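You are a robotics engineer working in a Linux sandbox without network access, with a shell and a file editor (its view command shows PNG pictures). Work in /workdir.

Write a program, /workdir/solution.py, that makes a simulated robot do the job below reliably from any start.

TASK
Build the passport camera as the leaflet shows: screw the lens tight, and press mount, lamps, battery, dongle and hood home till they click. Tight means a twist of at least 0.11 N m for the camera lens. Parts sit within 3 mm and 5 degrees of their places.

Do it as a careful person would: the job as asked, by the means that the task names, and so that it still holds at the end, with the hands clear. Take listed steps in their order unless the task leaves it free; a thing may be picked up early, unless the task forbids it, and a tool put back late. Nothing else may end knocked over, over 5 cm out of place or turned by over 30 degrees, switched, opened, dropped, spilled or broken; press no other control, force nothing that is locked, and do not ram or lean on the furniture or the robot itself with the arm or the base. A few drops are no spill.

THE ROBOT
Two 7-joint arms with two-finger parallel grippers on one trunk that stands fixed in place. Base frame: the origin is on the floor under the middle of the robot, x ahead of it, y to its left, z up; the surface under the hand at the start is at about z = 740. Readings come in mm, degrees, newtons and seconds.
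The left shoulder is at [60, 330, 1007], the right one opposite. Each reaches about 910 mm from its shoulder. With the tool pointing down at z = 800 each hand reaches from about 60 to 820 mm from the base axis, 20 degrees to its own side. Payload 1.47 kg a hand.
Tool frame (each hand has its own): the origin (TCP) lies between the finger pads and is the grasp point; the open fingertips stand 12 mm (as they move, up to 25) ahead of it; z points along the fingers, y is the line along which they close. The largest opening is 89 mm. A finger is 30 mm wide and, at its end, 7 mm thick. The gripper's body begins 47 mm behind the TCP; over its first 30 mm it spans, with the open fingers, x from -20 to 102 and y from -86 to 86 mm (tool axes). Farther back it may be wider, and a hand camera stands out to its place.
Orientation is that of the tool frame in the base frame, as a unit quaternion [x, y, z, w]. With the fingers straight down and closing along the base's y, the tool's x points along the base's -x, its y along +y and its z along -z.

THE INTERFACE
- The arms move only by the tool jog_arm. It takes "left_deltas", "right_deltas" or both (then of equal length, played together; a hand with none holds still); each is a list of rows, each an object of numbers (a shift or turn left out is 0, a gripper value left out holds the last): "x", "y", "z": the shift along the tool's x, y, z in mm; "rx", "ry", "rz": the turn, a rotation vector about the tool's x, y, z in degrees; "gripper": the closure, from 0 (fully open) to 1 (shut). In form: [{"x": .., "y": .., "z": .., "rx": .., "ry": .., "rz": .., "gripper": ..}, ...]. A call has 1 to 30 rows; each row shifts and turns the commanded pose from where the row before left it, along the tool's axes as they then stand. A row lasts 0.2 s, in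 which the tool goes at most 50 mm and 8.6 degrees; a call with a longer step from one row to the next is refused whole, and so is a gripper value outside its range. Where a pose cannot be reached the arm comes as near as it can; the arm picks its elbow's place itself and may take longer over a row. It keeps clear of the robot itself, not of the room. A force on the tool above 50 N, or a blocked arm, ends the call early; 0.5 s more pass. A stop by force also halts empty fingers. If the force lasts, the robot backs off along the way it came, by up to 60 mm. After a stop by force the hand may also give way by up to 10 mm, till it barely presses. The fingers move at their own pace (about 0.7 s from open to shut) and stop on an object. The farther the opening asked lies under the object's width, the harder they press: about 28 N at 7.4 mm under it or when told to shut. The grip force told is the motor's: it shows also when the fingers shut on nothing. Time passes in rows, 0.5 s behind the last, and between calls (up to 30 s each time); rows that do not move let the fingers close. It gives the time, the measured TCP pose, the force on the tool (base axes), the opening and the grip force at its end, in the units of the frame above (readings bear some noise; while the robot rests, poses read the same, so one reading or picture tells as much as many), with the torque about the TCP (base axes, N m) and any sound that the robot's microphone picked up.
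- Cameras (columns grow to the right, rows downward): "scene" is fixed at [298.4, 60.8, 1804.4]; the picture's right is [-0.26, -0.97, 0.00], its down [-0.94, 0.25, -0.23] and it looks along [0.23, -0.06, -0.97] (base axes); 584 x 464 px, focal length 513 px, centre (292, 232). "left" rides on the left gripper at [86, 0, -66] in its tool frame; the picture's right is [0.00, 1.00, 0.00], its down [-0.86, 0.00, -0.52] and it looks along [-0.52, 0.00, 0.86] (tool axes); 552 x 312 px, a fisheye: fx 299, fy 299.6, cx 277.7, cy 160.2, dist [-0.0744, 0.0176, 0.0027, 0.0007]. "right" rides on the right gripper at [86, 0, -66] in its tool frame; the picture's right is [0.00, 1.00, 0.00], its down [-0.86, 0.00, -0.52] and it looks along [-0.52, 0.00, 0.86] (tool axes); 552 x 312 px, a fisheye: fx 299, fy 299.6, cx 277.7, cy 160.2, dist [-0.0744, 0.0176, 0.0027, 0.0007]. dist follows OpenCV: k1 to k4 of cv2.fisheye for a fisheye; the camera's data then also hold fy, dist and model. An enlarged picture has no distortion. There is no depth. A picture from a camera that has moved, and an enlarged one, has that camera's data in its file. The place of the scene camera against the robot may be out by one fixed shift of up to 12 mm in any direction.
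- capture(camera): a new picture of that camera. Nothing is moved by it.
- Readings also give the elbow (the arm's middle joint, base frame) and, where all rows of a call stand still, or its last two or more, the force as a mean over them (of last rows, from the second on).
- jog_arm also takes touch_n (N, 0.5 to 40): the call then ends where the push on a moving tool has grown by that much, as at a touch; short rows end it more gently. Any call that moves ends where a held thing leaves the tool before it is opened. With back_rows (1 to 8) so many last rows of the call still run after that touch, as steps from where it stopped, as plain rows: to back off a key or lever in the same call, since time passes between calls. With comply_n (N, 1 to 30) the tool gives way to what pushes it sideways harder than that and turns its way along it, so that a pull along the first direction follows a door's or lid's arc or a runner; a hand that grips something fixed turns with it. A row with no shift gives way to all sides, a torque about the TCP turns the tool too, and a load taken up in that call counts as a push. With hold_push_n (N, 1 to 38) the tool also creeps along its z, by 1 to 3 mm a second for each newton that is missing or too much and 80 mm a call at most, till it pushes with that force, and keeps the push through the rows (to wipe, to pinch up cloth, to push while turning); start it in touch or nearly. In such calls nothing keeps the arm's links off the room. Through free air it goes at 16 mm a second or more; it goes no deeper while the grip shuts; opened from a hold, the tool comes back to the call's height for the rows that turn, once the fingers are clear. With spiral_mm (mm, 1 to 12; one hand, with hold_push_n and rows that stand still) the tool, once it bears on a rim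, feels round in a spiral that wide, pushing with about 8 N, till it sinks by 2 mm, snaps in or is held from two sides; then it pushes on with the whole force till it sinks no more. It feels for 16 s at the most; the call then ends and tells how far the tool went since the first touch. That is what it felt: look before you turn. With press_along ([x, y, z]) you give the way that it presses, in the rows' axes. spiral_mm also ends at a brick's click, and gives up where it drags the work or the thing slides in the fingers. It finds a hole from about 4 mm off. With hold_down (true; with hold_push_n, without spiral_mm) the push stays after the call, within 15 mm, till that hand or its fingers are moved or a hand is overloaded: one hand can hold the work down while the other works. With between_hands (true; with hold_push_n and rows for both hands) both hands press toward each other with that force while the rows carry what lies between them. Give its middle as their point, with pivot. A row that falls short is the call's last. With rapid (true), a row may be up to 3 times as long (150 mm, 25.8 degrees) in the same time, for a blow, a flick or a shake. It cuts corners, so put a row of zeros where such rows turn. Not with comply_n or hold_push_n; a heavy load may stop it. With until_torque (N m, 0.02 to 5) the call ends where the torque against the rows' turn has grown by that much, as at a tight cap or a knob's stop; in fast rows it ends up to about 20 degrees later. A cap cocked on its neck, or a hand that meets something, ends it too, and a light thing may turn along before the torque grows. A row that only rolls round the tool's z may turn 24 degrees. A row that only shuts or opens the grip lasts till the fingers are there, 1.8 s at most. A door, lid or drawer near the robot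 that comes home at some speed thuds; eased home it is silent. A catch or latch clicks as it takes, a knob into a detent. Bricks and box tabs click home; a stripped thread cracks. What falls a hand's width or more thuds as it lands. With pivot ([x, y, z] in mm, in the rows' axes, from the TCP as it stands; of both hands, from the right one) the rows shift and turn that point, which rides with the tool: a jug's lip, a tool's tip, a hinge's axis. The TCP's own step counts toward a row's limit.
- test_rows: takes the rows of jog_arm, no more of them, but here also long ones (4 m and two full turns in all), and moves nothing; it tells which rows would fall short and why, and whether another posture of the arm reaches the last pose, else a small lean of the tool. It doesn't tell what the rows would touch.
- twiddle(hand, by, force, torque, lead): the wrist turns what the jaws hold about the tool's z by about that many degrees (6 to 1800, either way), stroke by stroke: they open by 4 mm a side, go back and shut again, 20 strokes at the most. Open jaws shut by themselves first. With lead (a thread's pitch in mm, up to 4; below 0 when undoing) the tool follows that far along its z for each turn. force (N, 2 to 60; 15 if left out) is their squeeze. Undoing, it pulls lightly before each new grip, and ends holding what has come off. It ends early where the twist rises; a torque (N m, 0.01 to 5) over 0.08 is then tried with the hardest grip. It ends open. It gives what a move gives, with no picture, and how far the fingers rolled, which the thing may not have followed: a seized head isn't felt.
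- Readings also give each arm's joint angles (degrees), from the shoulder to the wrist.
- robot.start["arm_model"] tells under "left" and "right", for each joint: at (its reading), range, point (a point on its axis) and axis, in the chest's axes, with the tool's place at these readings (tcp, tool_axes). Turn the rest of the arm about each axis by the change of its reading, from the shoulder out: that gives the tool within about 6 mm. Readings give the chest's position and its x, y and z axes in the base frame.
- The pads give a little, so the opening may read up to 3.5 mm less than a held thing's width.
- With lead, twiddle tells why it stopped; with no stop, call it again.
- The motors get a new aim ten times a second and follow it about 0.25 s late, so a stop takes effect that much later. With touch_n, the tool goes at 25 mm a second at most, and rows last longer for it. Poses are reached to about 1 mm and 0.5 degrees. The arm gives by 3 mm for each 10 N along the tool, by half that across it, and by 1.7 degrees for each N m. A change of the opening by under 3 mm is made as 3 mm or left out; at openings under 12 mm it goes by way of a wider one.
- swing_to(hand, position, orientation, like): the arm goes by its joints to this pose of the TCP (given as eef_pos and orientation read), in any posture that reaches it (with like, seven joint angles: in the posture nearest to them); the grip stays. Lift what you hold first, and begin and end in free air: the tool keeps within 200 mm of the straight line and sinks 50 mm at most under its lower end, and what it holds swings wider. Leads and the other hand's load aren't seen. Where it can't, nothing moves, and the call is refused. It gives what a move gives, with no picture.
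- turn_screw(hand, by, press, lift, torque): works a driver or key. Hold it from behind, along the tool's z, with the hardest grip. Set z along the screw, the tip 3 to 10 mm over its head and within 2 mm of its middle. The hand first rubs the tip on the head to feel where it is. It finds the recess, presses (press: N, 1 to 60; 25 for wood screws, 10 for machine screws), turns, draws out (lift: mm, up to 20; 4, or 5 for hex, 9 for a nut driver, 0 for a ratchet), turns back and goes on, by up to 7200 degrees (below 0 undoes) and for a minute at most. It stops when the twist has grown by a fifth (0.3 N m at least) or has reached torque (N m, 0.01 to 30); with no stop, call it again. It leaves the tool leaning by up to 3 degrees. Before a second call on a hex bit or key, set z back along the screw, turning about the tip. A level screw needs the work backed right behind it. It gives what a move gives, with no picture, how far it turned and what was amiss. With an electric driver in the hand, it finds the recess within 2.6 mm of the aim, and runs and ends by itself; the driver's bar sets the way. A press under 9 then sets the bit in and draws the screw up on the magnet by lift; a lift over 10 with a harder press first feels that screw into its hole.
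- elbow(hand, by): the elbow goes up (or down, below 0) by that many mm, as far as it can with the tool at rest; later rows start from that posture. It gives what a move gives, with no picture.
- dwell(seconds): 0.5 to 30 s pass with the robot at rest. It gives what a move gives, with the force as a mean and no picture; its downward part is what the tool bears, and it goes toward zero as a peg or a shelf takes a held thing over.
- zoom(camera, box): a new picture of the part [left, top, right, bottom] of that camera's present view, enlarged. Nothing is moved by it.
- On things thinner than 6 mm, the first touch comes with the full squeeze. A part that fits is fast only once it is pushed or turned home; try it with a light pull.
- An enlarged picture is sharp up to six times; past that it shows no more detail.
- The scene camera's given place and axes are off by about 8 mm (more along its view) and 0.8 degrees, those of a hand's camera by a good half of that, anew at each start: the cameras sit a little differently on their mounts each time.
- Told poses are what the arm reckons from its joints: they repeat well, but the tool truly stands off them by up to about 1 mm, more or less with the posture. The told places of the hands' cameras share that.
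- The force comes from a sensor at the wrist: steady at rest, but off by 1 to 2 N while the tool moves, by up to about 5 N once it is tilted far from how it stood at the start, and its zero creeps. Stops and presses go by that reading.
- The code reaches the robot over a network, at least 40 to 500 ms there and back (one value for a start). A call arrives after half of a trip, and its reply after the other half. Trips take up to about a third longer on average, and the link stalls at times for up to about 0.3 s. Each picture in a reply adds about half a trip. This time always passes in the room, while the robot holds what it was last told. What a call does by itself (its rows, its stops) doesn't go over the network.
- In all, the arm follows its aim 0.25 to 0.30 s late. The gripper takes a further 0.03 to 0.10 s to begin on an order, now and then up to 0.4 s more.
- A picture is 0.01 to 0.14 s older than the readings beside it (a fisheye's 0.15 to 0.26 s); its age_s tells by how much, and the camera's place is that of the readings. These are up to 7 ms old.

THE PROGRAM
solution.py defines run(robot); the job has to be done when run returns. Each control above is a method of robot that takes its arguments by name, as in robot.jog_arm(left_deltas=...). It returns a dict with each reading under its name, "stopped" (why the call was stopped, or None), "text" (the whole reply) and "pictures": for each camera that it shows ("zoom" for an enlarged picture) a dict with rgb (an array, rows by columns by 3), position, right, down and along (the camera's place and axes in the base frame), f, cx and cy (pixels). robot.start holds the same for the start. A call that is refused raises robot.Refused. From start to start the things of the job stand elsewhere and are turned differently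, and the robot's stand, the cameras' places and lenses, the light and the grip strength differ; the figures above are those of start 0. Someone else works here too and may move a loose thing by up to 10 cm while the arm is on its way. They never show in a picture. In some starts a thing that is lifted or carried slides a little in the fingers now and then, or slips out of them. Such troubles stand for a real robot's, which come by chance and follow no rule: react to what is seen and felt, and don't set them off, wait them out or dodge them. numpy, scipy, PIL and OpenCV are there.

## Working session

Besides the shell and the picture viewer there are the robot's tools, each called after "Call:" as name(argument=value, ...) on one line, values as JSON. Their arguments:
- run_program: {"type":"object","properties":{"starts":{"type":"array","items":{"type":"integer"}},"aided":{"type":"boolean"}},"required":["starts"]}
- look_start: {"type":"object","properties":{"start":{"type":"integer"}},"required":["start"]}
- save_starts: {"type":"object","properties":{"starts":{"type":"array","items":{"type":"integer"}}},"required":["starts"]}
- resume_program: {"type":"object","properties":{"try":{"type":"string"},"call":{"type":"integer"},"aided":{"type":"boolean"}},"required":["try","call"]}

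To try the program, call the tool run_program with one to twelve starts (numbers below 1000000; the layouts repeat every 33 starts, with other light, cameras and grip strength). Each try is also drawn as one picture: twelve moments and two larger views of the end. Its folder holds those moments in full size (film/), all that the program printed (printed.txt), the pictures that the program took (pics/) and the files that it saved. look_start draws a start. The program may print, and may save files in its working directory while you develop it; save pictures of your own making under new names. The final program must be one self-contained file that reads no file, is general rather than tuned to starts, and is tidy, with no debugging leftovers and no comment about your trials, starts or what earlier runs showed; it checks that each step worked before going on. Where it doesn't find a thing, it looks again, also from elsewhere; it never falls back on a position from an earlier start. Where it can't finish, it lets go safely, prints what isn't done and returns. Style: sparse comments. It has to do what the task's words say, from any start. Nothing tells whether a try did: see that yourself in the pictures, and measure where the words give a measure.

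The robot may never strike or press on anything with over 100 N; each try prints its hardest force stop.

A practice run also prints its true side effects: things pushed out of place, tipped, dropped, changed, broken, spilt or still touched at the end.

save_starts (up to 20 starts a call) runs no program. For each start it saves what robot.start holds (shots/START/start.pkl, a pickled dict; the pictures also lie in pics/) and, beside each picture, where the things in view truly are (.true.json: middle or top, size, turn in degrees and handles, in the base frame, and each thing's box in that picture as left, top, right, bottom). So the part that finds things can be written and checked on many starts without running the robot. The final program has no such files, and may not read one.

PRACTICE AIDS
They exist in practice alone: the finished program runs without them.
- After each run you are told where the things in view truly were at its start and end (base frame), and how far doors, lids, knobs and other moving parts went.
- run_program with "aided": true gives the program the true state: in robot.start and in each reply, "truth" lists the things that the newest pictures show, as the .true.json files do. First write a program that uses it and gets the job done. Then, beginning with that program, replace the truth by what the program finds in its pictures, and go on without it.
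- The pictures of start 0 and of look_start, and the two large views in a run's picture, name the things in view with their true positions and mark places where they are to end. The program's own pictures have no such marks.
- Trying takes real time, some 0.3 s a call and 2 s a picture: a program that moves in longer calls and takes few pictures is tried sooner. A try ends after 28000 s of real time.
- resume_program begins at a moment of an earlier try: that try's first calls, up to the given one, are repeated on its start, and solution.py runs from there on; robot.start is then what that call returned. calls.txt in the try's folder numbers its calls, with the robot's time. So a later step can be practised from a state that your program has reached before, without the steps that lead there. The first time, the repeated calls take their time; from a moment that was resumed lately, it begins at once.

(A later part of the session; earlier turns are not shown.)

```bash
cd /workdir && cat src/p2* src/p3*
```

```text
# ---------------------------------------------------------------- shapes

# Red, green, blue and spread of hue of each colour, once the table is balanced to TABLE_GREEN.
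TABLE_GREEN = (158, 184, 155)
COLOURS = {
    "table": [(170, 194, 168, 1.2), (157, 183, 154, 1.0), (153, 183, 151, 1.2)],
    "white": [(275, 304, 284, 1.8), (240, 253, 244, 1.4), (215, 227, 201, 1.8)],
    "grey": [(98, 105, 104, 1.3), (67, 78, 72, 1.4)],
    "black": [(38, 45, 38, 2.5), (39, 41, 36, 5.2)],
    "green": [(86, 132, 82, 5.7), (58, 118, 68, 4.2)],
    "blue": [(85, 112, 137, 4.0), (61, 92, 137, 3.7)],
    "navy": [(54, 61, 87, 5.8)],
    "teal": [(102, 173, 151, 10.3)],
    "yellow": [(197, 213, 158, 2.9), (182, 168, 60, 4.4), (149, 154, 76, 5.3)],
    "orange": [(159, 114, 73, 3.8), (161, 95, 50, 5.8)],
    "red": [(162, 58, 46, 8.7), (119, 70, 65, 7.5)],
    "purple": [(123, 99, 159, 3.2), (108, 97, 127, 4.1), (91, 67, 126, 4.9)],
}
# The colours that a face may show, and the shade that its edges are sought by.
LOOKS = {
    "table": (("table",), (150, 175, 147)),
    "white": (("white",), (225, 228, 215)),
    "grey": (("grey",), (95, 100, 100)),
    "black": (("black", "navy"), (30, 32, 29)),
    "green": (("green",), (58, 120, 68)),
    "blue": (("blue", "navy"), (62, 94, 145)),
    "glass": (("navy", "blue"), (42, 50, 85)),
    "teal": (("teal", "white"), (78, 168, 148)),
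    "yellow": (("yellow",), (175, 160, 55)),
    "label": (("yellow", "white"), (215, 200, 80)),
    "orange": (("orange", "red"), (185, 95, 42)),
    "red": (("red",), (175, 48, 38)),
    "purple": (("purple",), (105, 68, 140)),
    "steel": (("white", "grey", "black"), None),
    "hole": ((), (20, 35, 35)),
    "wall": ((), (100, 105, 105)),
    "mirror": ((), (100, 115, 100)),
    "finger": ((), (30, 32, 29)),
}


def ring(r, z, x=0.0, y=0.0, n=40):
    a = np.linspace(0, 2 * np.pi, n, endpoint=False)
    return np.c_[x + r * np.cos(a), y + r * np.sin(a), np.full(n, z)]


def slab(hx, hy, z, x=0.0, y=0.0, r=0.0):
    a = np.radians(np.repeat([0, 90, 180, 270], 4) + np.tile([0, 30, 60, 90], 4))
    sx, sy = np.repeat([1, -1, -1, 1], 4), np.repeat([1, 1, -1, -1], 4)
    return np.c_[x + sx * (hx - r) + r * np.cos(a), y + sy * (hy - r) + r * np.sin(a), np.full(16, z)]


def solid(look, *outlines):
    return look, np.vstack(outlines)


def drum(look, r, z0, z1, x=0.0, y=0.0):
    return solid(look, ring(r, z0, x, y), ring(r, z1, x, y))


def block(look, hx, hy, z0, z1, x=0.0, y=0.0, r=0.0):
    steps = [(r * (1 - np.sin(a)), r * (1 - np.cos(a))) for a in np.radians([0, 30, 60, 90] if r else [0])]
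    return solid(look, *[slab(hx - i, hy - i, z, x, y, r - i) for i, d in steps for z in (z0 + d, z1 - d)])


def pin_holes(z):
    return [solid("hole", ring(3.1, z, 19 * s, 19 * s)) for s in (1, -1)]


def lamp(colour):
    dome = [ring(9.5 * np.cos(a), 15.3 + 5.2 * np.sin(a)) for a in np.radians(np.arange(0, 90, 14))]
    return [drum("mirror", 9.45, 0, 6.1), solid(colour, ring(9.5, 6.1), *dome)]


def socket(colour, x, y):
    return [drum("wall" if colour == "white" else "mirror", 13.55, 26, 32, x, y),
            solid(colour, ring(13.55, 32, x, y)), solid("wall", ring(9.7, 32, x, y))]


def recess(x, y, outer, inner, z):
    return [block("wall", *outer, 26, z, x, y), solid("white", slab(*outer, z, x, y)),
            solid("wall", slab(*inner, z, x, y))]


RAILS = 10.0
CENTRE = (-30.0, 0.0)
BAY = (88.0, 30.0)
PORT = (88.0, -45.0)
SOCKETS = [(CENTRE[0] + 60 * np.cos(k * np.pi / 4), 60 * np.sin(k * np.pi / 4)) for k in range(8)]

# Convex pieces, listed from the bottom up in each thing's own frame.
SHAPES = {
    "housing": [block("grey", 115, 77.5, 0, 26, r=2)]
    + [piece for k, xy in enumerate(SOCKETS) for piece in socket("white" if k % 4 else "red", *xy)]
    + recess(*BAY, (20.6, 29.6), (17.6, 26.6), 33) + recess(*PORT, (11.45, 7.7), (6.35, 2.6), 35)
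    + [drum("mirror", 2.2, 26, 41, CENTRE[0] + s, s) for s in (19, -19)],
    "board": [block("green", 26, 26, 0, 4), *pin_holes(4), drum("green", 8, 4, 11.5),
              solid("white", ring(8, 11.5)), solid("purple", slab(5, 4, 11.5))],
    "mount": [block("blue", 26, 26, 0, 8), *pin_holes(8), drum("blue", 16, 8, 14),
              solid("white", ring(16, 14)), solid("wall", ring(12.45, 14))],
    "filter": [drum("yellow", 12, 0, 10), solid("teal", ring(9.3, 10))],
    "pod": lamp("white"),
    "emitter": lamp("red"),
    "dongle": [block("steel", 6, 2.25, 0, 9.5), block("purple", 9.3, 5.95, 9.5, 44, r=2.8)],
    "battery": [block("black", 17, 26, 0, 21.8, r=3), solid("label", slab(13.6, 18.1, 21.8))],
    "lens": [drum("black", 21, 0, 14), drum("mirror", 21.4, 14, 24), drum("black", 21, 24, 36),
             drum("black", 17.5, 36, 44), solid("glass", ring(14.4, 44))],
    "hood": [drum("orange", 21.8, 0, 10), solid("orange", ring(21.8, 9), ring(25.95, 12.6), ring(25.95, 24)),
             solid("mirror", ring(23.3, 24))],
}


POINTS = {kind: np.vstack([points for _, points in shape]) for kind, shape in SHAPES.items()}

# colour: what it is found by        widths: across its x and y (one if round)
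# middle: height of the grip point   lows: heights of the fingertips over its underside
# rim, catch, drop: how far above home it meets its seat, comes to rest in it, may be let go
# press: opening of the fingertips that press it, and height of the face that they press
# base: what it is aimed at          lean: largest tilt of the tool at the seat
# rests: turns by which it may lie
Part = namedtuple("Part", "colour widths middle lows rim catch drop press base lean rests")
UPRIGHT, LYING, FLIPPED, SIDEWAYS = (0, 0), (90, 0), (180, 0), (0, 90)
PARTS = {
    "board": Part("green", (52, 52), 2, (-2, 1), 15, 2, 4, (22, 4), "housing", 25, [UPRIGHT]),
    "mount": Part("blue", (52, 52), 4, (1.8,), 11, 2, 0, (19, 14), "housing", 25, [UPRIGHT]),
    "filter": Part("yellow", (24,), 5, (3.2,), 6, 2.8, 4.5, (0, 10), "mount", 15, [UPRIGHT, LYING]),
    "pod": Part("white", (18.9,), 10, (8, 10), 6, 2, 0, (0, 20.5), "housing", 40, [UPRIGHT, LYING, FLIPPED]),
    "emitter": Part("red", (18.9,), 10, (8, 10), 6, 2, 0, (0, 20.5), "housing", 40, [UPRIGHT, LYING, FLIPPED]),
    "battery": Part("black", (34, 52), 11, (9.5,), 7, 4.2, 0, (0, 21.8), "housing", 32, [UPRIGHT, LYING, SIDEWAYS, FLIPPED]),
    "dongle": Part("purple", (18.6, 12), 32, (25,), 9, 4.5, 0, (0, 44), "housing", 58, [LYING, SIDEWAYS]),
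    "lens": Part("black", (42,), 22, (16,), 5.5, 2.3, 4.3, (29, 44), "mount", 0, [UPRIGHT, LYING, FLIPPED]),
    "hood": Part("orange", (51.6,), 18, (10,), 8, 2, 0, (40, 24), "lens", 25, [UPRIGHT, FLIPPED, LYING]),
}
CLICKING = ("mount", "pod", "emitter", "battery", "dongle", "hood")
# The leaflet's steps, with each part's place on the housing.
STEPS = [
    [("board", (*CENTRE, 26))],
    [("mount", (*CENTRE, 30))],
    [("filter", (*CENTRE, 38))],
    [("pod" if k % 4 else "emitter", (*xy, 26)) for k, xy in enumerate(SOCKETS)],
    [("battery", (*BAY, 26))],
    [("dongle", (*PORT, 26))],
    [("lens", (*CENTRE, 38.6))],
    [("hood", (*CENTRE, 75))],
]


def finger_shape(width):
    t = tip(width)
    return [piece for s in (1, -1) for piece in (
        block("finger", 16.5, 4.5, t - 48, t + 1, y=s * (width / 2 + 4.3)),
        block("finger", 9, 4.5, t - 48, t - 9, y=s * (width / 2 + 11)),
        block("finger", 19, 22, -70, t - 42, y=s * (width / 2 + 22)))]


# ---------------------------------------------------------------- vision

def tone(rgb):
    rgb = np.asarray(rgb, np.float32) + 12
    logs = np.log(rgb)
    return np.stack([logs[..., 0] - logs[..., 1], logs[..., 2] - logs[..., 1], np.log(rgb.mean(-1))], -1)


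def classify(rgb):
    """For each colour, how likely each pixel is of it."""
    seen = tone(rgb)
    odds = {}
    for name, shades in COLOURS.items():
        widths = [np.float32([s[3], 1.5 * s[3], 30]) / 100 for s in shades]
        odds[name] = sum((1 + (((seen - tone(s[:3])) / w) ** 2).sum(-1) / 9) ** -6 / w[0] ** 2
                         for s, w in zip(shades, widths))
    total = sum(odds.values())
    return {name: o / total for name, o in odds.items()}


def white_balance(views):
    grid = np.mgrid[350:720:8, -520:520:8, TABLE:TABLE + 1].reshape(3, -1).T
    seen = []
    for view in views:
        u = view.project(grid)
        column, row = np.rint(u[view.inside(u, 30)]).astype(int).T
        seen.append(view.rgb[row, column][view.paint(view.front, tuple(view.size))[row, column] == 0])
    return np.array(TABLE_GREEN) / np.median(np.vstack(seen), 0)


class View:
    """A picture, with the corrected pose of its camera and what the hand hides in it."""

    def __init__(self, shot, offset=None, gain=1.0):
        self.shot = shot
        axes = Rotation.from_matrix(np.array([shot["right"], shot["down"], shot["along"]]).T).as_matrix()
        self.told = Pose(np.array(shot["position"], float), axes)
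        self.camera = self.told if offset is None else self.told @ offset
        self.rgb = cv2.GaussianBlur(shot["rgb"].astype(np.float32), (0, 0), 0.7) * np.float32(gain)
        self.size = np.array(self.rgb.shape[1::-1])
        self.tool = None
        self.front = []
        self.classes = {}

    def project(self, points, camera=None):
        camera, shot = camera or self.camera, self.shot
        d = (points - camera.p) @ camera.R
        if "dist" in shot:
            r = norm(d[..., :2]) + 1e-9
            t = np.arctan2(r, d[..., 2])
            scale = t * (1 + sum(k * t ** (2 * i + 2) for i, k in enumerate(shot["dist"]))) / r
        else:
            scale = 1 / np.maximum(d[..., 2], 5.0)
        focal = [shot["f"], shot.get("fy", shot["f"])]
        return d[..., :2] * scale[..., None] * focal + [shot["cx"] - 0.5, shot["cy"] - 0.5]

    def px_per_mm(self, point):
        return self.shot["f"] / norm(point - self.camera.p)

    def inside(self, pixels, margin=0):
        return ((pixels >= margin) & (pixels <= self.size - 1 - margin)).all(-1)

    def sample(self, pixels):
        pixels = pixels.astype(np.float32)
        return cv2.remap(self.rgb, pixels[..., 0], pixels[..., 1], cv2.INTER_LINEAR, borderMode=cv2.BORDER_REPLICATE)

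    def colours(self, shrink):
        if shrink not in self.classes:
            small = cv2.resize(self.rgb, None, fx=1 / shrink, fy=1 / shrink, interpolation=cv2.INTER_AREA)
            self.classes[shrink] = classify(small)
        return self.classes[shrink]

    def pieces(self, shape, pose):
        """The pieces of a thing in the base frame, in the order in which they cover each other."""
        placed = [(look, pose(points)) for look, points in shape]
        height = pose.inv()(self.camera.p)[2]
        return placed[::-1] if height < shape[0][1][:, 2].max() else placed

    def paint(self, pieces, size, shrink=1, corner=(0, 0)):
        """Each pixel's piece, counted from 1."""
        canvas = np.zeros(size[::-1], np.uint8)
        for number, (_, points) in enumerate(pieces, 1):
            pixels = np.clip((self.project(points) + 0.5) / shrink - 0.5 - corner, -3000, 3000)
            cv2.fillConvexPoly(canvas, cv2.convexHull(np.rint(pixels * 16).astype(np.int32)), number, shift=4)
        return canvas


def outline(view, shape, pose, behind=(), before=()):
    """Points on the thing's visible edges, their directions and the colour step across them."""
    own = view.pieces(shape, pose)
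    pieces = [*behind, *own, *before]
    canvas = view.paint(pieces, tuple(view.size))
    shade = np.array([LOOKS[look][1] or (np.nan,) * 3 for look in ["table"] + [look for look, _ in pieces]], float)
    found = [np.zeros((0, 9))]
    for number, (look, points) in enumerate(own, len(behind) + 1):
        pixels = view.project(points)
        hull = cv2.convexHull(pixels.astype(np.float32), returnPoints=False)[:, 0]
        a, b = hull, np.roll(hull, -1)
        lengths = norm(pixels[b] - pixels[a])
        ends = np.cumsum(lengths)
        if ends[-1] < 12 or look == "mirror":
            continue
        along = np.linspace(0, ends[-1], int(np.clip(ends[-1] / 9, 10, 160)), endpoint=False) + 0.5
        i = np.searchsorted(ends, along)
        share = (1 - (ends[i] - along) / lengths[i])[:, None]
        spot = points[a[i]] * (1 - share) + points[b[i]] * share
        way = points[b[i]] - points[a[i]]
        way /= norm(way)[:, None]
        u, n = across(view.project, spot, way)
        keep = view.inside(u, 5)
        spot, way, u, n = spot[keep], way[keep], u[keep], n[keep]
        inner, outer = (canvas[tuple(np.rint(u + s * n).astype(int).T[::-1])] for s in (-2, 2))
        step = shade[inner] - shade[outer]
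        keep = (inner == number) & (outer < number) & (norm(step) > 35)
        found.append(np.c_[pose.inv()(spot), way @ pose.R, step][keep])
    found = np.vstack(found)
    return found[:, :3], found[:, 3:6], found[:, 6:] / norm(found[:, 6:])[:, None]


def across(project, points, ways):
    u = project(points)
    t = project(points + 0.1 * ways) - u
    return u, np.c_[t[:, 1], -t[:, 0]] / (norm(t)[:, None] + 1e-12)


def seek_edges(view, u, n, steps, reach):
    """How far out along n the strongest edge of the wanted colour step lies, and whether there is one."""
    s = np.arange(-reach - 1.5, reach + 1.6, 0.5)
    line = u[:, None] + n[:, None] * s[:, None]
    side = n[:, None, ::-1] * [1, -1]
    profile = sum(view.sample(line + k * side) for k in (-1.5, 0, 1.5)) / 3
    slope = np.einsum("ijk,ik->ij", profile[:, :-2] - profile[:, 2:], steps)
    i, rows = slope[:, 1:-1].argmax(1) + 1, np.arange(len(u))
    a, b, c = (slope[rows, i + k] for k in (-1, 0, 1))
    offset = s[i + 1] + 0.5 * np.clip(0.5 * (a - c) / (a - 2 * b + c - 1e-6), -1, 1)
    return offset, (b > 4) & (b >= a) & (b >= c) & view.inside(u + n * offset[:, None], 2)


def fit_edges(edges, project, spread, reaches):
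    """Finds the parameters (zero at the start, likely within spread) that lay a model on the edges seen.

    edges(x) lists (view, points, ways, steps); project(x, view, points) gives pixels.
    Returns the parameters and the share of the model's edge points that then lie on an edge."""
    spread = np.maximum(spread, 1e-4)
    x, share = np.zeros(len(spread)), 0.0
    for reach in reaches:
        slopes, misses, count = [], [], 0
        for view, points, ways, steps in edges(x):
            if len(points):
                u, n = across(lambda p: project(x, view, p), points, ways)
                offset, ok = seek_edges(view, u, n, steps, reach)
                moved = [((project(x + d, view, points) - u) * n).sum(1) / 0.01 for d in np.eye(len(x)) * 0.01]
                slopes.append(np.transpose(moved)[ok])
                misses.append(offset[ok])
                count += len(points)
        if count < 12:
            return x, 0.0
        J, miss, d = np.vstack(slopes), np.concatenate(misses), np.zeros(len(x))
        for scale in np.geomspace(reach, max(0.5, reach / 6), 12):
            w = 1 / (1 + ((J @ d - miss) / scale) ** 2) ** 2 / (3 * scale) ** 2
            d = np.linalg.solve(J.T @ (J * w[:, None]) + np.diag(spread ** -2.0), J.T @ (w * miss) - x / spread ** 2)
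        x, share = x + d, (np.abs(J @ d - miss) < 1.5).sum() / count
    return x, share


def narrowing(reach):
    return [*np.geomspace(max(reach, 4), 3, 5), 2.5]


def fit_pose(view, kind, pose, spread, reach, axes=np.eye(3), behind=(), before=()):
    """Refines a thing's pose by shifts along and turns about the given axes; reach is in mm."""
    def place(x):
        return pose.moved(axes @ x[:3]).turned(rot(*axes @ x[3:]))

    x, share = fit_edges(lambda x: [(view, *outline(view, SHAPES[kind], place(x), behind, before))],
                         lambda x, v, points: v.project(place(x)(points)),
                         np.array(spread, float), narrowing(reach * view.px_per_mm(pose.p)))
    return place(x), share


def refit(view, kind, pose, spread, **scene):
    """Fits a thing that should lie at this pose, searching wider if it doesn't show there."""
    best = fit_pose(view, kind, pose, spread, 4, **scene)
    for reach in (8, 13):
        if best[1] < 0.7:
            wider = fit_pose(view, kind, pose, np.multiply(spread, reach / 4), reach, **scene)
            best = wider if wider[1] > best[1] + 0.1 else best
    return best


def finger_edges(width):
    t, half = tip(width), 0.5075 * width
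    lines = [((15.3, 2.6, -0.9), (15.3, 6, -0.9)), ((15.3, 7.1, -1), (15.3, 7.1, -11)),
             ((-12, 0, 0.3), (11, 0, 0.3)), ((-15.7, 0, -25), (-15.7, 0, -4)),
             ((7.1, 14.2, -11), (7.1, 14.2, -29))]
    points, ways = [], []
    for s in (1, -1):
        for line in lines:
            a, b = (np.array(line) + [0, half, t]) * [1, s, 1]
            points.append(np.linspace(a, b, 12))
            ways.append(np.tile(s * (b - a) / norm(b - a), (12, 1)))
    return np.vstack(points), np.vstack(ways), np.full((120, 3), -0.577)


def calibrate(views, widths):
    """The camera's true pose in its told frame, from where the fingers show."""
    def offset(x):
        return Pose(x[:3], rot(*x[3:]))

    x, share = fit_edges(lambda x: [(v, *finger_edges(w)) for v, w in zip(views, widths)],
                         lambda x, v, points: v.project(v.tool(points), v.told @ offset(x)),
                         np.array([4, 4, 4, 0.4, 0.4, 0.4]), [80, 60, 45, 30, 20, 12, 8, 5, 3, 3])
    return offset(x), share


def match(view, kind, poses, radius, known=()):
    """Slides each pose's picture over the view, up to radius mm; gives the best pose and its score."""
    shape, start = SHAPES[kind], poses[0].p
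    girth = np.ptp(POINTS[kind], axis=0).max()
    shrink = int(np.clip(view.px_per_mm(start) * girth / 45, 1, 8))
    colours, scale = view.colours(shrink), view.px_per_mm(start) / shrink
    size = colours["table"].shape[::-1]
    seen = np.float32(view.paint([*view.front, *known], size, shrink) == 0)
    slide, rim = int(radius * scale) + 1, max(2, int(0.15 * girth * scale))
    main = PARTS[kind].colour if kind in PARTS else "grey"
    pad = slide + int(2 * girth * scale) + rim
    maps = {look: np.pad((sum(colours[c] for c in LOOKS[look][0]) - 0.5) * seen, pad)
            for look in {look for look, _ in shape} if LOOKS[look][0]}
    best = (-np.inf, 0.0, poses[0])
    for pose in poses:
        pieces = view.pieces(shape, pose)
        pixels = view.project(pose(POINTS[kind])) / shrink
        low, high = pixels.min(0).astype(int) - rim, pixels.max(0).astype(int) + rim + 1
        x0, y0 = low - slide + pad
        x1, y1 = high + slide + pad
        if min(x0, y0) < 0 or x1 > size[0] + 2 * pad or y1 > size[1] + 2 * pad:
            continue
        canvas = view.paint(pieces, tuple(high - low), shrink, low)
        looks = np.array([""] + [look for look, _ in pieces])[canvas]
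        around = (cv2.dilate(canvas, cv2.getStructuringElement(cv2.MORPH_ELLIPSE, (2 * rim + 1,) * 2)) > 0) & (canvas == 0)
        total = -cv2.matchTemplate(np.maximum(maps[main][y0:y1, x0:x1], 0), np.float32(around), cv2.TM_CCORR)
        for look, chance in maps.items():
            total += cv2.matchTemplate(chance[y0:y1, x0:x1], np.float32(looks == look), cv2.TM_CCORR)
        _, top, _, where = cv2.minMaxLoc(total)
        if top > best[0]:
            middle = pose(POINTS[kind].mean(0))
            goal = view.project(middle) + (np.array(where) - slide) * shrink
            best = (top, 2 * top / np.isin(looks, list(maps)).sum(), pose.moved(slide_to(view, middle, goal) - middle))
    return best[2], best[1]


def slide_to(view, point, pixel):
    """The point at the same height that shows at this pixel."""
    for _ in range(6):
        u = view.project(point + np.array([[0, 0, 0], [1, 0, 0], [0, 1, 0]]))
        step = np.linalg.lstsq((u[1:] - u[0]).T, pixel - u[0], rcond=None)[0]
        point = point + np.append(np.clip(step, -150, 150), 0)
    return point


def by_pin_holes(view, kind, pose):
    """The square plate's pose, turned by a quarter if its holes lie on the other diagonal."""
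    top = SHAPES[kind][0][1][:, 2].max()

    def contrast(plate):
        hole, face = (np.array([view.sample(view.project(plate(ring(r, top, s, s)))[None])[0] for s in (19, -19)])
                      for r in (2, 5))
        return norm(hole - np.median(face, 1, keepdims=True)).mean()

    return max((pose, pose @ at(0, 0, 0, 90)), key=contrast)
```

```bash
cd /workdir && cat src/p4* src/p5*
```

```text
# ---------------------------------------------------------------- the table and what is on it

class Thing:
    def __init__(self, kind, pose, score=1.0):
        self.kind, self.pose, self.score = kind, pose, score

    @property
    def middle(self):
        return self.pose([0, 0, PARTS[self.kind].middle])

    @property
    def bottom(self):
        return self.pose(POINTS[self.kind])[:, 2].min()

    def pieces(self):
        return [(look, self.pose(points)) for look, points in SHAPES[self.kind]]


def is_round(kind):
    return len(PARTS[kind].widths) == 1


def standing(kind, R, point, level):
    """The pose in which the part, turned by R, has its grip point over this point and rests at this level."""
    x, y, _ = point - R[:, 2] * PARTS[kind].middle
    return Pose(np.array([x, y, level - (POINTS[kind] @ R[2]).min()]), R)


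def resting(kind, rest, point, level, step):
    R = rot(*rest)
    upright = abs(R[2, 2]) > 0.9
    span = 360 if not upright else step if is_round(kind) else 180
    return [standing(kind, rot(z=yaw) @ R, point, level) for yaw in range(0, span, step)]


def footprints(pieces):
    """Upright rounded boxes round the pieces: x, y, cos, sin, half sizes, radius, top."""
    boxes = []
    for _, points in pieces:
        if np.ptp(points[:, 2]) > 0.5:
            flat = np.float32(points[:, :2])
            (x, y), (a, b), turn = cv2.minAreaRect(flat)
            r = min(a, b) / 2 if cv2.contourArea(cv2.convexHull(flat)) < 0.82 * a * b else 0
            boxes.append([x, y, np.cos(np.radians(turn)), np.sin(np.radians(turn)),
                          a / 2 - r, b / 2 - r, r, points[:, 2].max()])
    return np.reshape(boxes, (-1, 8))


def gaps(points, boxes):
    """Distance from each point to each box."""
    x, y, c, s, hx, hy, r, top = boxes.T
    dx, dy = points[:, :1] - x, points[:, 1:2] - y
    u, v = np.abs(dx * c + dy * s) - hx, np.abs(dy * c - dx * s) - hy
    flat = np.hypot(np.maximum(u, 0), np.maximum(v, 0)) + np.minimum(np.maximum(u, v), 0) - r
    up = points[:, 2:3] - top
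    return np.hypot(np.maximum(flat, 0), np.maximum(up, 0)) + np.minimum(np.maximum(flat, up), 0)


def plan_grid(height):
    x, y = np.meshgrid(1039 - 2.0 * np.arange(400), 619 - 2.0 * np.arange(620), indexing="ij")
    return np.stack([x, y, np.full_like(x, height)], -1)


def shown(view, points, known=()):
    """Where the points lie in the picture, and which of them show there."""
    u = view.project(points)
    column, row = np.moveaxis(np.clip(np.rint(u), 0, view.size - 1).astype(int), -1, 0)
    hidden = cv2.dilate(view.paint([*view.front, *known], tuple(view.size)), np.ones((5, 5)))
    return u, (row, column), view.inside(u, 2) & (hidden[row, column] == 0)


def plan_view(views, height):
    """The views merged into one from straight above, true at this height."""
    grid = plan_grid(height)
    rgb, best = np.tile(np.float32(TABLE_GREEN), (*grid.shape[:2], 1)), np.full(grid.shape[:2], np.inf)
    for view in views:
        u, _, seen = shown(view, grid)
        distance = norm(grid - view.camera.p)
        take = seen & (distance < best)
        rgb[take], best[take] = view.sample(u)[take], distance[take]
    return View(dict(rgb=rgb, position=[640, 0, height + 1e5], right=[0, -1, 0], down=[-1, 0, 0],
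                     along=[0, 0, -1], f=5e4, cx=310, cy=200))


class World:
    def __init__(self):
        self.housing = None
        self.leaflet = []
        self.seated = []
        self.loose = []
        self.clutter = np.zeros((0, 8))

    def assembly(self, housing=None):
        housing = housing or self.housing
        return [Thing("housing", housing)] + [Thing(kind, housing @ at(*place)) for kind, place in self.seated]

    def pieces(self, things):
        return [piece for thing in things for piece in thing.pieces()]

    def obstacles(self, without=None):
        things = [t for t in self.assembly() + self.loose if t is not without]
        return np.vstack([footprints(self.pieces(things) + self.leaflet), self.clutter])

    def level(self, point):
        x, y, _ = self.housing.inv()(point)
        return TABLE + 26 if abs(x) < 115 and abs(y) < 77.5 else TABLE

    def levels(self, thing):
        """The heights at which the thing may rest about where it was seen."""
        boxes = footprints(self.pieces(self.assembly()))
        under = gaps(thing.middle[None] * FLAT, boxes)[0] < 0.4 * min(PARTS[thing.kind].widths)
        rails = [TABLE + RAILS] * (thing.kind == "board")
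        return sorted({self.level(thing.middle), *np.rint(boxes[under, 7]), *rails})

    def find_housing(self, views):
        poses = [at(600, 0, TABLE, yaw) for yaw in range(0, 360, 4)]
        guesses = [match(plan_view(views, TABLE + 28), "housing", poses, 300)[0], self.housing]
        fits = [fit_pose(view, "housing", pose, [4, 4, 0, 0, 0, 2], 6, before=self.pieces(self.assembly(pose)[1:]) + view.front)
                for pose in guesses if pose for view in views if shown(view, pose(ring(70, 26)))[2].mean() > 0.6]
        pose, share = max(fits, key=lambda fit: fit[1], default=(None, 0))
        if share < 0.55:
            raise Setback("the housing is not in sight")
        self.housing = pose

    def find_seat(self, view, place, base, cover=()):
        """Finds the housing anew from close by; gives the pose of a place on it, in line with the base part."""
        cover = [*view.front, *cover]
        housing, share = refit(view, "housing", self.housing, [3, 3, 0.7, 0, 0, 1], before=self.pieces(self.assembly()[1:]) + cover)
        if share < 0.35:
            raise Setback("the housing is not where it was")
        self.housing = housing.moved((TABLE - housing.p[2]) * UP)
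        seat, assembly = housing @ at(*place), self.assembly(housing)
        for rank, thing in enumerate(assembly[1:], 1):
            if thing.kind == base:
                pose, share = fit_pose(view, base, thing.pose, [1, 1, 2 if base == "lens" else 0.2, 0, 0, 0.5], 1.5,
                                       behind=self.pieces(assembly[:rank]), before=self.pieces(assembly[rank + 1:]) + cover)
                if share > 0.4:
                    seat = seat.moved((pose.p - thing.pose.p) * FLAT)
        return seat

    def find_leaflet(self, views):
        """Its foot is the long straight border with paper behind it and none before it."""
        plan = plan_view(views, TABLE)
        housing = plan.paint(Thing("housing", self.housing).pieces(), tuple(plan.size))
        housing = cv2.dilate(housing, np.ones((5, 5))) > 0
        paper = np.float32(plan.colours(1)["white"] * ~housing)
        bare = np.float32(np.maximum(plan.colours(1)["table"], housing))
        grid = np.moveaxis(np.mgrid[-180:200:2, -560:560:4, 0:1][..., 0], 0, -1)
        best = (0.3, None)
        for yaw in np.arange(-30, 30.1, 1.0):
            frame = at(800, 0, TABLE, yaw)
            u = np.float32(plan.project(frame(grid)))
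            behind, before = (cv2.blur(cv2.remap(m, u, None, cv2.INTER_LINEAR), (1, 5)) for m in (paper, bare))
            _, score, _, (j, i) = cv2.minMaxLoc(cv2.blur(behind[6:] * before[:-6], (85, 1)))
            if score > best[0]:
                best = (score, (frame, grid[i + 3, 0, 0], j, 1 - before[min(i + 8, len(grid) - 1)]))
        if best[1] is None:
            if self.leaflet:
                return
            raise Setback("the leaflet is not in sight")
        frame, foot, j, covered = best[1]
        right, left = (grid[0, j + s * np.cumsum(covered[j::s][:75] - 0.6).argmax(), 1] for s in (-1, 1))
        half = max(left - right, 380) / 2 + 8
        frame = frame @ at(foot, (left + right) / 2, 0)
        self.leaflet = [solid("mirror", frame(slab(95 - z / 4, half, z - 20, 95 + z / 4 - 10)),
                              frame(slab(95 - z / 4, half, z, 95 + z / 4 - 10))) for z in range(20, 300, 20)]

    def sightings(self, view, kind, known):
        """Blobs of the part's colour in one view that its shape fits."""
        part = PARTS[kind]
        colours = LOOKS[part.colour][0] + {"filter": ("teal",), "battery": ("yellow",)}.get(kind, ())
        known = known + [piece for piece in self.pieces(self.assembly())
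                         if piece[0] != "grey" and set(LOOKS[piece[0]][0] or colours) & set(colours)]
        free = view.paint(view.front + known, tuple(view.size)) == 0
        blur = 0.3 * min(part.widths) * view.shot["f"] / (view.camera.p[2] - TABLE)
        evidence = np.float32(sum(view.colours(1)[c] for c in colours) * free)
        _, patches, extents, _ = cv2.connectedComponentsWithStats(np.uint8(evidence > 0.5))
        blobs = cv2.GaussianBlur(evidence, (0, 0), blur)
        peaks = (blobs == cv2.dilate(blobs, np.ones((2 * int(2 * blur) + 1,) * 2))) & (blobs > 0.25)
        for row, column in np.argwhere(peaks):
            pixel = np.array([column, row])
            point = slide_to(view, np.append(view.camera.p[:2], TABLE + 10), pixel)
            level = self.level(point) + RAILS * (kind == "board")
            point = slide_to(view, point + UP * (level - TABLE), pixel)
            if 280 < point[0] < 990 and abs(point[1]) < 620 and view.inside(pixel, 2 * blur):
                pose, score = max((match(view, kind, resting(kind, rest, point, level, 30), 14, known)
                                   for rest in part.rests[:2 if self.seated else 1]), key=lambda m: m[1])
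                upright = abs(pose.R[2, 2] - rot(*part.rests[0])[2, 2]) < 0.1
                patch = patches[row, column]
                sprawling = patch and extents[patch, 2:4].max() > 2.2 * max(part.widths) * view.px_per_mm(point) * (1 + (kind == "dongle"))
                aside = norm((point - view.camera.p)[:2]) / 2000
                yield Thing(kind, pose, score - 0.15 * (not upright) - 0.5 * sprawling - aside)

    def find_parts(self, views):
        wanted = [kind for step in STEPS for kind, place in step if (kind, place) not in self.seated]
        seen = [thing for kind in set(wanted) for view in views for thing in self.sightings(view, kind, self.leaflet)]
        self.loose = []
        for thing in sorted(seen, key=lambda t: -t.score + 0.5 * (t.kind == "pod")):
            apart = all(norm((thing.middle - t.middle)[:2]) > 0.42 * (max(PARTS[t.kind].widths) + 22) for t in self.loose)
            if apart and thing.score > -0.1 and thing.kind in wanted:
                wanted.remove(thing.kind)
                self.loose.append(thing)

    def find_clutter(self, views):
        grid = plan_grid(TABLE + 5)[30:-20, 10:-10]
        known = self.pieces(self.assembly() + self.loose) + self.leaflet
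        bare, covered = np.zeros((2, *grid.shape[:2]))
        for view in views:
            _, pixels, seen = shown(view, grid, known)
            weight = seen / norm(grid - view.camera.p) ** 6
            table = view.colours(1)["table"][pixels]
            bare, covered = bare + weight * table, covered + weight * (1 - table)
        covered = cv2.morphologyEx(np.uint8(covered > 1.5 * bare), cv2.MORPH_OPEN, np.ones((2, 2)))
        spots = grid[::3, ::3][covered[::3, ::3] > 0]
        spots = spots[gaps(spots * [1, 1, 0], footprints(known)).min(1) > 7]
        boards = [t.middle for t in self.loose if t.kind == "board"]
        self.clutter = np.reshape([[x, y, 1, 0, 0, 0, 4, TABLE + (RAILS - 0.5 if any(norm(b - [x, y, z]) < 150 for b in boards) else 15)]
                                   for x, y, z in spots], (-1, 8))

    def explain(self, thing):
        """Drops the clutter that was only this thing's image."""
        spots = self.clutter[:, :3] * [1, 1, 0]
        self.clutter = self.clutter[gaps(spots, footprints(thing.pieces())).min(1) > 9]

    def update(self, views):
        self.find_housing(views)
        self.find_leaflet(views)
        self.find_parts(views)
        self.find_clutter(views)


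def centred(hold, kind):
    """A thing's pose in the tool once the fingers have squared it and brought it between them."""
    R, middle = hold.R, hold([0, 0, PARTS[kind].middle])
    axes = [R[:, 2]] if is_round(kind) else [axis for axis in R.T if abs(axis[1]) < 0.7]
    for axis in axes:
        flat = axis * [1, 0, 1]
        R = rot(*np.degrees(np.cross(axis, flat / norm(flat)))) @ R
    return Pose(middle * [1, 0, 1] - R[:, 2] * PARTS[kind].middle, R)


# ---------------------------------------------------------------- planning

PITCHES = (0, 7, -7, 14, -14, 22, -22, 30, -30, 38, -38, 45, -45, 52, -52)
LOOK_RISE = 50.0
Plan = namedtuple("Plan", "cost arm grip width opening goal")


@lru_cache(None)
def hand_points(opening):
    """Points on the hand, each with the room that it needs."""
    t, h = tip(opening), opening / 2
    points = [(x, h + y, t - z, 0) for x in (-15, -7.5, 0, 7.5, 15) for y in (0, 7) for z in (0, 8)]
    points += [(x, h + y, t - z, 0.5) for x, y in ((15, 7), (-15, 7), (8, 14), (-8, 14)) for z in (10, 20, 32)]
    points += [(x, y, z, 5) for x in (-20, 20) for y, z in
               ((h + 20, t - 45), (h / 2 + 42, -38), (h * 0.7 + 56, -48), (h * 0.7 + 56, -68))]
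    points += [(x, y, z, 8) for x, z in ((26, -47), (-26, -47), (38, -100), (-38, -100), (38, -150), (-38, -150))
               for y in (0, 26, 52)]
    points += [(x, y, z, 9) for x, z in ((-58, -88), (-58, -130), (75, -66), (88, -66), (102, -68), (112, -85), (112, -105))
               for y in (0, 16)]
    points += [(x, y, z, 10) for r, depth in ((55, -195), (100, -250)) for x, y, z in ring(r, depth, n=12) if y > -1]
    return np.unique(np.vstack([points, np.multiply(points, [1, -1, 1, 1])]), axis=0)


def room(pose, points, boxes):
    """The room left between these points of the tool and the table, and each of the boxes near them."""
    placed = pose(points[:, :3])
    return np.append((gaps(placed, boxes) - points[:, 3:]).min(0), (placed[:, 2] - points[:, 3]).min() - TABLE)


def near(boxes, point, distance=170):
    """The boxes that a hand at this point could meet."""
    return boxes[gaps(np.array([[*point[:2], 0]]), boxes)[0] < np.where(boxes[:, 7] < TABLE + 16, 0.5, 1) * distance]


def spare_reach(arm, pose):
    wrist = pose.p - 246.8 * pose.R[:, 2] - arm.shoulder
    along = wrist @ pose.R[:, 2]
    return 649 - np.hypot(along, np.sqrt(max(wrist @ wrist - along ** 2, 0)) - 76)


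def twist(arm, pose):
    """How far the last joint stands from its middle, roughly."""
    return wrap(yaw_pitch(pose.R)[0] - bearing(pose.p - arm.shoulder))


def strain(arm, pose, opening, boxes, rise):
    """How awkward a pose is; infinite where the hand cannot take it or rise from it."""
    pitch, turn = abs(yaw_pitch(pose.R)[1]), abs(twist(arm, pose))
    spare = min(spare_reach(arm, pose), spare_reach(arm, pose.moved(rise * UP)))
    if spare < 5 or turn > 140 - 0.7 * pitch:
        return np.inf
    left = room(pose, hand_points(round(opening)), boxes)
    if left.min() < 0.3:
        return np.inf
    crowding = min(np.exp(-left / 3).sum(), 1.5 * np.exp(-left.min() / 3))
    return (turn / 110) ** 2 + 4 * np.exp((5 - spare) / 12) + 2 * crowding + pitch / 30


def tool_over(point, yaw, pitch, width, offset):
    """The pose with the fingertips' lowest edge at this point's height, their middle by offset up the slope from it."""
    R = pointing(yaw, pitch)
    anchor = R @ [-offset * np.sign(pitch), 0, tip(width)]
    lowest = R @ [-15 * np.sign(pitch), 0, tip(width)]
    return Pose(point - [anchor[0], anchor[1], lowest[2]], R)


def grips(thing):
    """The ways to take a thing: pose of the tool, width, and a cost."""
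    part, R = PARTS[thing.kind], thing.pose.R
    upright = abs(R[2, 2]) > 0.9
    if is_round(thing.kind):
        sides = [(yaw, part.widths[0]) for yaw in (range(0, 180, 15) if upright else [bearing(R[:, 2])])]
    else:
        sides = [(bearing(R[:, i]) + 90, part.widths[i]) for i in (0, 1) if abs(R[2, i]) < 0.5]
    lows = part.lows if R[2, 2] > 0.9 else [max(1.5, thing.middle[2] - thing.bottom - 10)]
    for (yaw, width), flip, pitch, (rank, low) in product(sides, (0, 180), PITCHES, enumerate(lows)):
        if abs(pitch) <= (part.lean + 20 if thing.kind == "board" else 60):
            offset = min(abs(pitch) * 15 / 35, 15)
            if thing.kind == "filter":
                # So low a ring slips out under the pads unless it lies near their lowest corner.
                offset, low = 10, max(low - 5 * np.sin(np.radians(abs(pitch))), 1.2)
            point = np.append(thing.middle[:2], thing.bottom + low)
            yield tool_over(point, yaw + flip, pitch, width, offset), width, rank + width / 25


def openings(width):
    return min(width + 14, OPEN), min(width + 7, OPEN)


def reachable_grips(arms, thing, world):
    boxes = near(world.obstacles(thing), thing.middle)
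    for arm, (grip, width, cost) in product(arms, list(grips(thing))):
        for rank, opening in enumerate(openings(width)):
            extra = strain(arm, grip, opening, boxes, LOOK_RISE)
            if extra < np.inf and room(grip, hand_points(round(width)), boxes).min() > 0:
                yield Plan(cost + rank + extra + arm.reluctance(grip), arm, grip, width, opening, None)
                break


def carried(plan, thing):
    """The turns that the held thing can take with the fingers' faces upright: tool pitch and thing's axes at yaw 0."""
    pitch = yaw_pitch(plan.grip.R)[1]
    for change in (0, 90, -90):
        if abs(pitch + change) < 59:
            yield pitch + change, pointing(0, pitch + change) @ plan.grip.R.T @ thing.pose.R


def cheapest(options):
    return min(options, key=lambda plan: plan.cost, default=None)


def plan_seating(arms, thing, seat, world):
    """The best way to take the thing straight to its seat, or None."""
    part = PARTS[thing.kind]
    boxes = near(world.obstacles(thing), seat.p)
    known, best = {}, None
    for plan in sorted(reachable_grips(arms, thing, world), key=lambda plan: plan.cost):
        if best and plan.cost > best.cost:
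            break
        hold = plan.grip.inv() @ thing.pose
        for pitch, R in carried(plan, thing):
            if R[2, 2] < 0.98 or abs(pitch) > (part.lean if plan.grip.R[2, 0] * pitch >= 0 else 59) + 0.1:
                continue
            fitting = bearing(seat.R[:, 0]) - bearing(R[:, 0])
            for yaw in range(0, 360, 15) if is_round(thing.kind) else (fitting, fitting + 180):
                goal = Pose(seat.p, rot(z=yaw) @ R)
                tool = (goal @ hold.inv()).moved(part.drop * UP)
                key = (plan.arm.hand, round(yaw), round(pitch), round(tool.p[2]), plan.width)
                if key not in known:
                    known[key] = strain(plan.arm, tool, openings(plan.width)[1], boxes, part.rim + 14)
                cost = plan.cost + known[key] + abs(twist(plan.arm, tool) - twist(plan.arm, plan.grip)) / 200
                if cost < (best.cost if best else np.inf):
                    best = plan._replace(cost=cost, goal=goal)
    return best


def free_spots(world, thing, towards, count=5):
    """Bare places on the table, well apart, near this point."""
    spots = np.mgrid[380:680:20, -400:401:20, TABLE:TABLE + 1].reshape(3, -1).T
    gap = gaps(spots, world.obstacles(thing)).min(1)
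    cost = norm(spots - towards) / 100 + np.maximum(110 - gap, 0) / 12 + 100 * (gap < 45)
    chosen = []
    for spot in spots[np.argsort(cost)]:
        if all(norm(spot - other) > 90 for other in chosen):
            chosen.append(spot)
            if len(chosen) == count:
                break
    return chosen


def settings_down(plan, thing, spot, boxes):
    """The ways to set the gripped thing down on a spot, resting on a face, each with a cost."""
    hold = plan.grip.inv() @ thing.pose
    for pitch, R in carried(plan, thing):
        for yaw in range(0, 360, 30):
            goal = standing(thing.kind, rot(z=yaw) @ R, spot, TABLE)
            tool = (goal @ hold.inv()).moved((PARTS[thing.kind].drop * (thing.kind == "board") + 0.5) * UP)
            cost = strain(plan.arm, tool, plan.width + 14, boxes, 30)
            if cost < np.inf and not (thing.kind == "dongle" and abs(R[2, 2]) > 0.5):
                yield plan._replace(cost=plan.cost + cost + abs(twist(plan.arm, tool) - twist(plan.arm, plan.grip)) / 200, goal=goal)


def plan_relay(arms, takers, thing, seat, world):
    """The best way to set the thing down where it can be taken anew for its seat, or None."""
    starts = sorted(reachable_grips(takers, thing, world), key=lambda plan: plan.cost)
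    kinds = {}
    for plan in starts:
        kinds.setdefault((plan.arm.hand, round(yaw_pitch(plan.grip.R)[1])), plan)
    others, best = copy(world), None
    for spot in free_spots(world, thing, np.array([520, (thing.middle[1] + 2 * seat.p[1]) / 3, TABLE])):
        boxes, outcomes = near(world.obstacles(thing), spot), {}
        for plan in kinds.values():
            for option in settings_down(plan, thing, spot, boxes):
                axes = option.goal.R[:, 2] if is_round(thing.kind) else option.goal.R[:, ::2].ravel()
                outcomes.setdefault(tuple(np.rint(axes * 1.4).astype(int)), []).append(option)
        for option in map(cheapest, outcomes.values()):
            moved = Thing(thing.kind, option.goal)
            others.loose = [t for t in world.loose if t is not thing]
            onward = plan_seating(arms, moved, seat, others)
            righted = moved.pose.R[2, 2] > thing.pose.R[2, 2] + 0.5
            cost = option.cost + (onward.cost if onward else 30 if righted else np.inf)
            if cost < (best.cost if best else np.inf):
                best = option._replace(cost=cost)
    return best


def plan_touch(arms, point, width, world, without=None):
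    """The best arm and pose to bring the fingertips to this point."""
    boxes = near(world.obstacles(without), point)
    options = [Plan(strain(arm, pose.moved(2 * UP), width, boxes, 25) + arm.reluctance(pose), arm, pose, width, width, None)
               for yaw, pitch in product(range(0, 360, 15), PITCHES[:11])
               for pose in [tool_over(point, yaw, pitch, width, 15)] for arm in arms]
    return cheapest(plan for plan in options if plan.cost < np.inf)


def sweep(arm, a, b, step=36.0, turn=7.0):
    """Poses from a to b, eased at both ends, turning the way that the last joint allows."""
    (yaw, pitch), (end_yaw, end_pitch) = yaw_pitch(a.R), yaw_pitch(b.R)
    swing = twist(arm, b) - twist(arm, a) + wrap(bearing(b.p - arm.shoulder) - bearing(a.p - arm.shoulder))
    rest, end_rest = rotvec(pointing(yaw, pitch).T @ a.R), rotvec(pointing(end_yaw, end_pitch).T @ b.R)
    length = max(norm(b.p - a.p) / step, (np.hypot(swing, end_pitch - pitch) + norm(end_rest - rest)) / turn)
    if length < 0.002:
        return []
    weights = np.r_[0.35, 0.7, np.ones(int(np.ceil(max(length - 2.1, 0)))), 0.7, 0.35] if length > 0.7 else np.ones(1)
    return [Pose(a.p + s * (b.p - a.p), pointing(yaw + s * swing, pitch + s * (end_pitch - pitch))
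                 @ rot(*rest + s * (end_rest - rest))) for s in np.cumsum(weights) / weights.sum()]


def route(arm, start, goal, points, boxes):
    """Corners of a way from start to goal: up, across clear of everything, and down."""
    def raised(pose, z):
        while z > pose.p[2] and spare_reach(arm, pose.moved((z - pose.p[2]) * UP)) < 3:
            z -= 5
        return pose.moved(max(z - pose.p[2], 0) * UP)

    def drawn_in(pose, z, pull):
        return Pose(np.array([min(pose.p[0], max(pose.p[0] - pull, 400)), pose.p[1], z]), pose.R)

    boxes = boxes[(boxes[:, 7] > TABLE + 16)]
    least = min(2, spare_reach(arm, start) - 1.5)
    ways = sorted(product(range(0, 260, 12), (0, 50, 110, 200)), key=lambda o: o[0] + 0.45 * o[1])
    for floor, (rise, pull) in product((41, 15), ways):
        below = np.vstack([boxes, [600, 0, 1, 0, 900, 900, 0, TABLE + floor]])
        z = max(start.p[2], goal.p[2]) + rise
        corners = [raised(start, z), drawn_in(start, z, pull), drawn_in(goal, z, pull), raised(goal, z)]
        if all(spare_reach(arm, pose) > least and room(pose, points, below).min() > 8
               for a, b in zip(corners, corners[1:]) for pose in [a, *sweep(arm, a, b, 14, 7)]):
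            return [*corners, goal]
    raise Setback("no clear way there")
```

```bash
cd /workdir && cat src/p6*
```

```text
# ---------------------------------------------------------------- one arm

POSTURE = [15.0, -50.0, 0.0, 130.0, 0.0, 60.0, 15.0]


class Arm:
    def __init__(self, robot, hand, sounds):
        self.robot, self.hand, self.sounds = robot, hand, sounds
        self.shoulder = np.array([60.0, 330.0 * SIDE[hand], 1007.0])
        self.mount = self.offset = self.gain = self.wide = self.held = None
        self.failed = []
        self.call("dwell", seconds=0.5)
        self.aim, self.readings = self.pose, 1

    def call(self, name, **arguments):
        try:
            reply = getattr(self.robot, name)(**arguments)
        except self.robot.Refused as refusal:
            raise Setback(f"{name} was refused: {refusal}") from None
        if f"{self.hand}_eef_pos" in reply:
            self.pose = Pose(np.array(reply[f"{self.hand}_eef_pos"], float),
                             Rotation.from_quat(reply[f"{self.hand}_orientation"]).as_matrix())
            self.width = reply[f"{self.hand}_width"]
            self.joints = np.array(reply[f"{self.hand}_joint angles"])
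            self.force = np.array(reply[f"{self.hand}_ft_force"])
        self.sounds.update(re.findall("snap|click|pop", "".join(re.findall("heard:.*", reply["text"]))))
        if self.held and "held thing left the tool" in (reply["stopped"] or ""):
            self.held, self.aim, self.readings = None, self.pose, 0
            raise Setback("the part slipped out of the fingers")
        return reply

    @property
    def clicks(self):
        """How many parts have clicked home and not popped out again."""
        return self.sounds["snap"] + self.sounds["click"] - self.sounds["pop"]

    def reluctance(self, pose):
        """A cost for turning the hand far, and for poses like those that failed."""
        again = sum(norm(pose.p - other.p) < 25 and (pose.R * other.R).sum() > 2.85 for other in self.failed)
        return abs(twist(self, pose) - twist(self, self.aim)) / 250 + norm(pose.p - self.aim.p) / 500 + 3 * again

    def jog(self, rows, **options):
        return self.call("jog_arm", **{f"{self.hand}_deltas": rows}, **options)

    def follow(self, poses, opening=None, **options):
        """Runs through the poses; returns why it stopped early, if it did."""
        rows = []
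        for a, b in zip([self.aim, *poses], poses):
            step = a.inv() @ b
            rows.append(dict(zip(("x", "y", "z", "rx", "ry", "rz"), map(float, [*step.p, *rotvec(step.R)]))))
        rows.append({})
        if opening is not None:
            rows[0]["gripper"] = float(1 - opening / OPEN)
        for first in range(0, len(rows), 30):
            stopped = self.jog(rows[first:first + 30], **options)["stopped"]
            if stopped:
                self.aim, self.readings = self.pose, 0
                return stopped
        # The commanded pose is not told: it is reckoned from the rows and from the mean of the readings.
        self.readings += 1
        goal, share = [self.aim, *poses][-1], 1 / min(self.readings, 8)
        if norm(self.pose.p - goal.p) > 4:
            share, self.readings = 1, 0
        self.aim = goal.moved(share * (self.pose.p - goal.p)).turned(rot(*share * rotvec(self.pose.R @ goal.R.T)))
        return None

    def move(self, *corners, opening=None):
        for _ in range(3):
            poses = [pose for a, b in zip([self.aim, *corners], corners) for pose in sweep(self, a, b)]
            stopped = self.follow(poses, opening)
            goal, corners = corners[-1], corners[-1:]
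            miss = norm(self.pose.p - goal.p) + 2 * norm(rotvec(self.pose.R @ goal.R.T))
            if stopped or miss > 25:
                break
            if miss < 3.5:
                return
        self.failed.append(goal)
        raise Setback(f"the {self.hand} hand did not get there")

    def rise(self, height):
        while height > 10 and spare_reach(self, self.aim.moved(height * UP)) < 2:
            height -= 5
        self.follow(sweep(self, self.aim, self.aim.moved(height * UP), 20))

    def feel(self, goal, step, force=4.0):
        """Goes toward the goal in short rows; true if something was touched."""
        self.zero = self.force
        count = int(np.ceil(norm(goal.p - self.aim.p) / step)) or 1
        turn = rotvec(goal.R @ self.aim.R.T)
        poses = [self.aim.moved(s * (goal.p - self.aim.p)).turned(rot(*s * turn)) for s in np.arange(1, count + 1) / count]
        return self.follow(poses, touch_n=force) is not None

    def grip(self, opening):
        self.jog([{"gripper": float(1 - opening / OPEN)}])

    def release(self, gap):
        self.held = None
        self.grip(min(self.width + gap, OPEN))

    def downward(self):
        """The way to press down, leaning toward the shoulder against the arm's give."""
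        outward = (self.pose.p - self.shoulder) * FLAT
        return -UP - 0.28 * self.pose.R[2, 2] ** 2 * outward / norm(outward)

    def push(self, force, shifts=np.zeros((5, 3))):
        rows = [dict(zip("xyz", map(float, shift))) for shift in shifts @ self.pose.R]
        self.jog(rows, hold_push_n=force, press_along=(self.downward() @ self.pose.R).tolist())
        self.aim, self.readings = self.pose, 0

    def push_straight(self, force, anchor=None):
        """Presses down and gives way to what bore sideways, but comes back from a drift off the anchor."""
        shifts = np.zeros((5, 3))
        shifts[0] = np.clip((self.force - self.zero) / 4 + (0 if anchor is None else anchor - self.pose.p), -2.5, 2.5) * FLAT
        self.push(force, shifts)

    def push_home(self, clicks, *forces):
        """Presses ever harder till so many clicks are reached, then eases off."""
        anchor = self.pose.p
        for force in forces:
            if self.clicks < clicks:
                self.push_straight(force, anchor)
        self.push(2)

    def shove(self):
        """Presses a little harder than a held push can."""
        self.feel(self.aim.moved(50 * self.downward()), 2, 40)
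        self.push(2)

    def enclosed(self):
        """Whether the held part, eased off what it rests on, is kept from moving sideways."""
        self.rise(3.2)
        forces = []
        for shift in (2, -4, 2):
            self.jog([{"y": shift}, {}, {}])
            forces.append(self.force @ self.pose.R[:, 1])
        return abs(forces[0] - forces[1]) > 4

    def rub(self, radius):
        """Circles out and back under a light push, so that the held part finds its hole."""
        turn = np.arange(28) * np.pi / 4
        reach = radius * np.interp(turn, [0, 5 * np.pi, 6 * np.pi, turn[-1]], [0.3, 1, 1, 0])
        path = reach[:, None] * np.c_[np.cos(turn), np.sin(turn), 0 * turn]
        self.push(4, np.diff(path, axis=0, prepend=0, append=np.zeros((2, 3))))

    def twiddle(self, degrees, torque):
        """Screws with a light grip and rolls the wrist back; gives the degrees turned and whether the torque was met."""
        reply = self.call("twiddle", hand=self.hand, by=degrees, force=3, torque=torque, lead=1.0)
        self.aim, self.readings = self.pose, 0
        self.grip(60)
        excess = self.joints[6] - np.clip(self.joints[6], -90, 90)
        if excess:
            self.follow([self.aim @ at(0, 0, 0, turn) for turn in np.linspace(0, excess, 13)[1:]])
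        return float(re.search(r"rolled: (\S+)", reply["text"])[1]), "torque" in (reply["stopped"] or "")

    def swing(self, pose):
        self.call("swing_to", hand=self.hand, position=pose.p.tolist(),
                  orientation=Rotation.from_matrix(pose.R).as_quat().tolist(), like=POSTURE)
        self.aim, self.readings = pose, 8

    def look(self, point=None, radius=None):
        """A picture from the hand's camera, enlarged about a point if one is given."""
        if point is None:
            reply = self.call("capture", camera=self.hand)
        else:
            camera = self.pose @ self.mount @ (self.offset or at(0, 0, 0))
            half = min(self.wide.shot["f"] * radius / norm(point - camera.p), 155)
            middle = np.clip(self.wide.project(point, camera), 0.6 * half, self.wide.size - 0.6 * half)
            box = np.clip([middle - half, middle + half], 0, self.wide.size)
            reply = self.call("zoom", camera=self.hand, box=[int(v) for v in box.ravel()])
        view = View(next(iter(reply["pictures"].values())), self.offset, 1.0 if self.gain is None else self.gain)
        if self.mount is None:
            self.mount, self.wide = self.pose.inv() @ view.told, view
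        view.tool = view.told @ self.mount.inv()
        view.front = [(look, view.tool(points)) for look, points in finger_shape(self.width)]
        return view

    def calibrate(self):
        self.call("dwell", seconds=1)
        self.mount = None
        self.look()
        views = [self.look(self.pose([0, 50 * s, 0]), 25) for s in (1, -1)]
        widths = [self.width] * 2
        self.grip(22)
        self.call("dwell", seconds=0.5)
        views.append(self.look(self.pose([0, 0, 8]), 30))
        offset, share = calibrate(views, widths + [self.width])
        self.grip(OPEN)
        if share < 0.4:
            raise Setback(f"the {self.hand} camera does not show the fingers clearly")
        self.offset = offset
```

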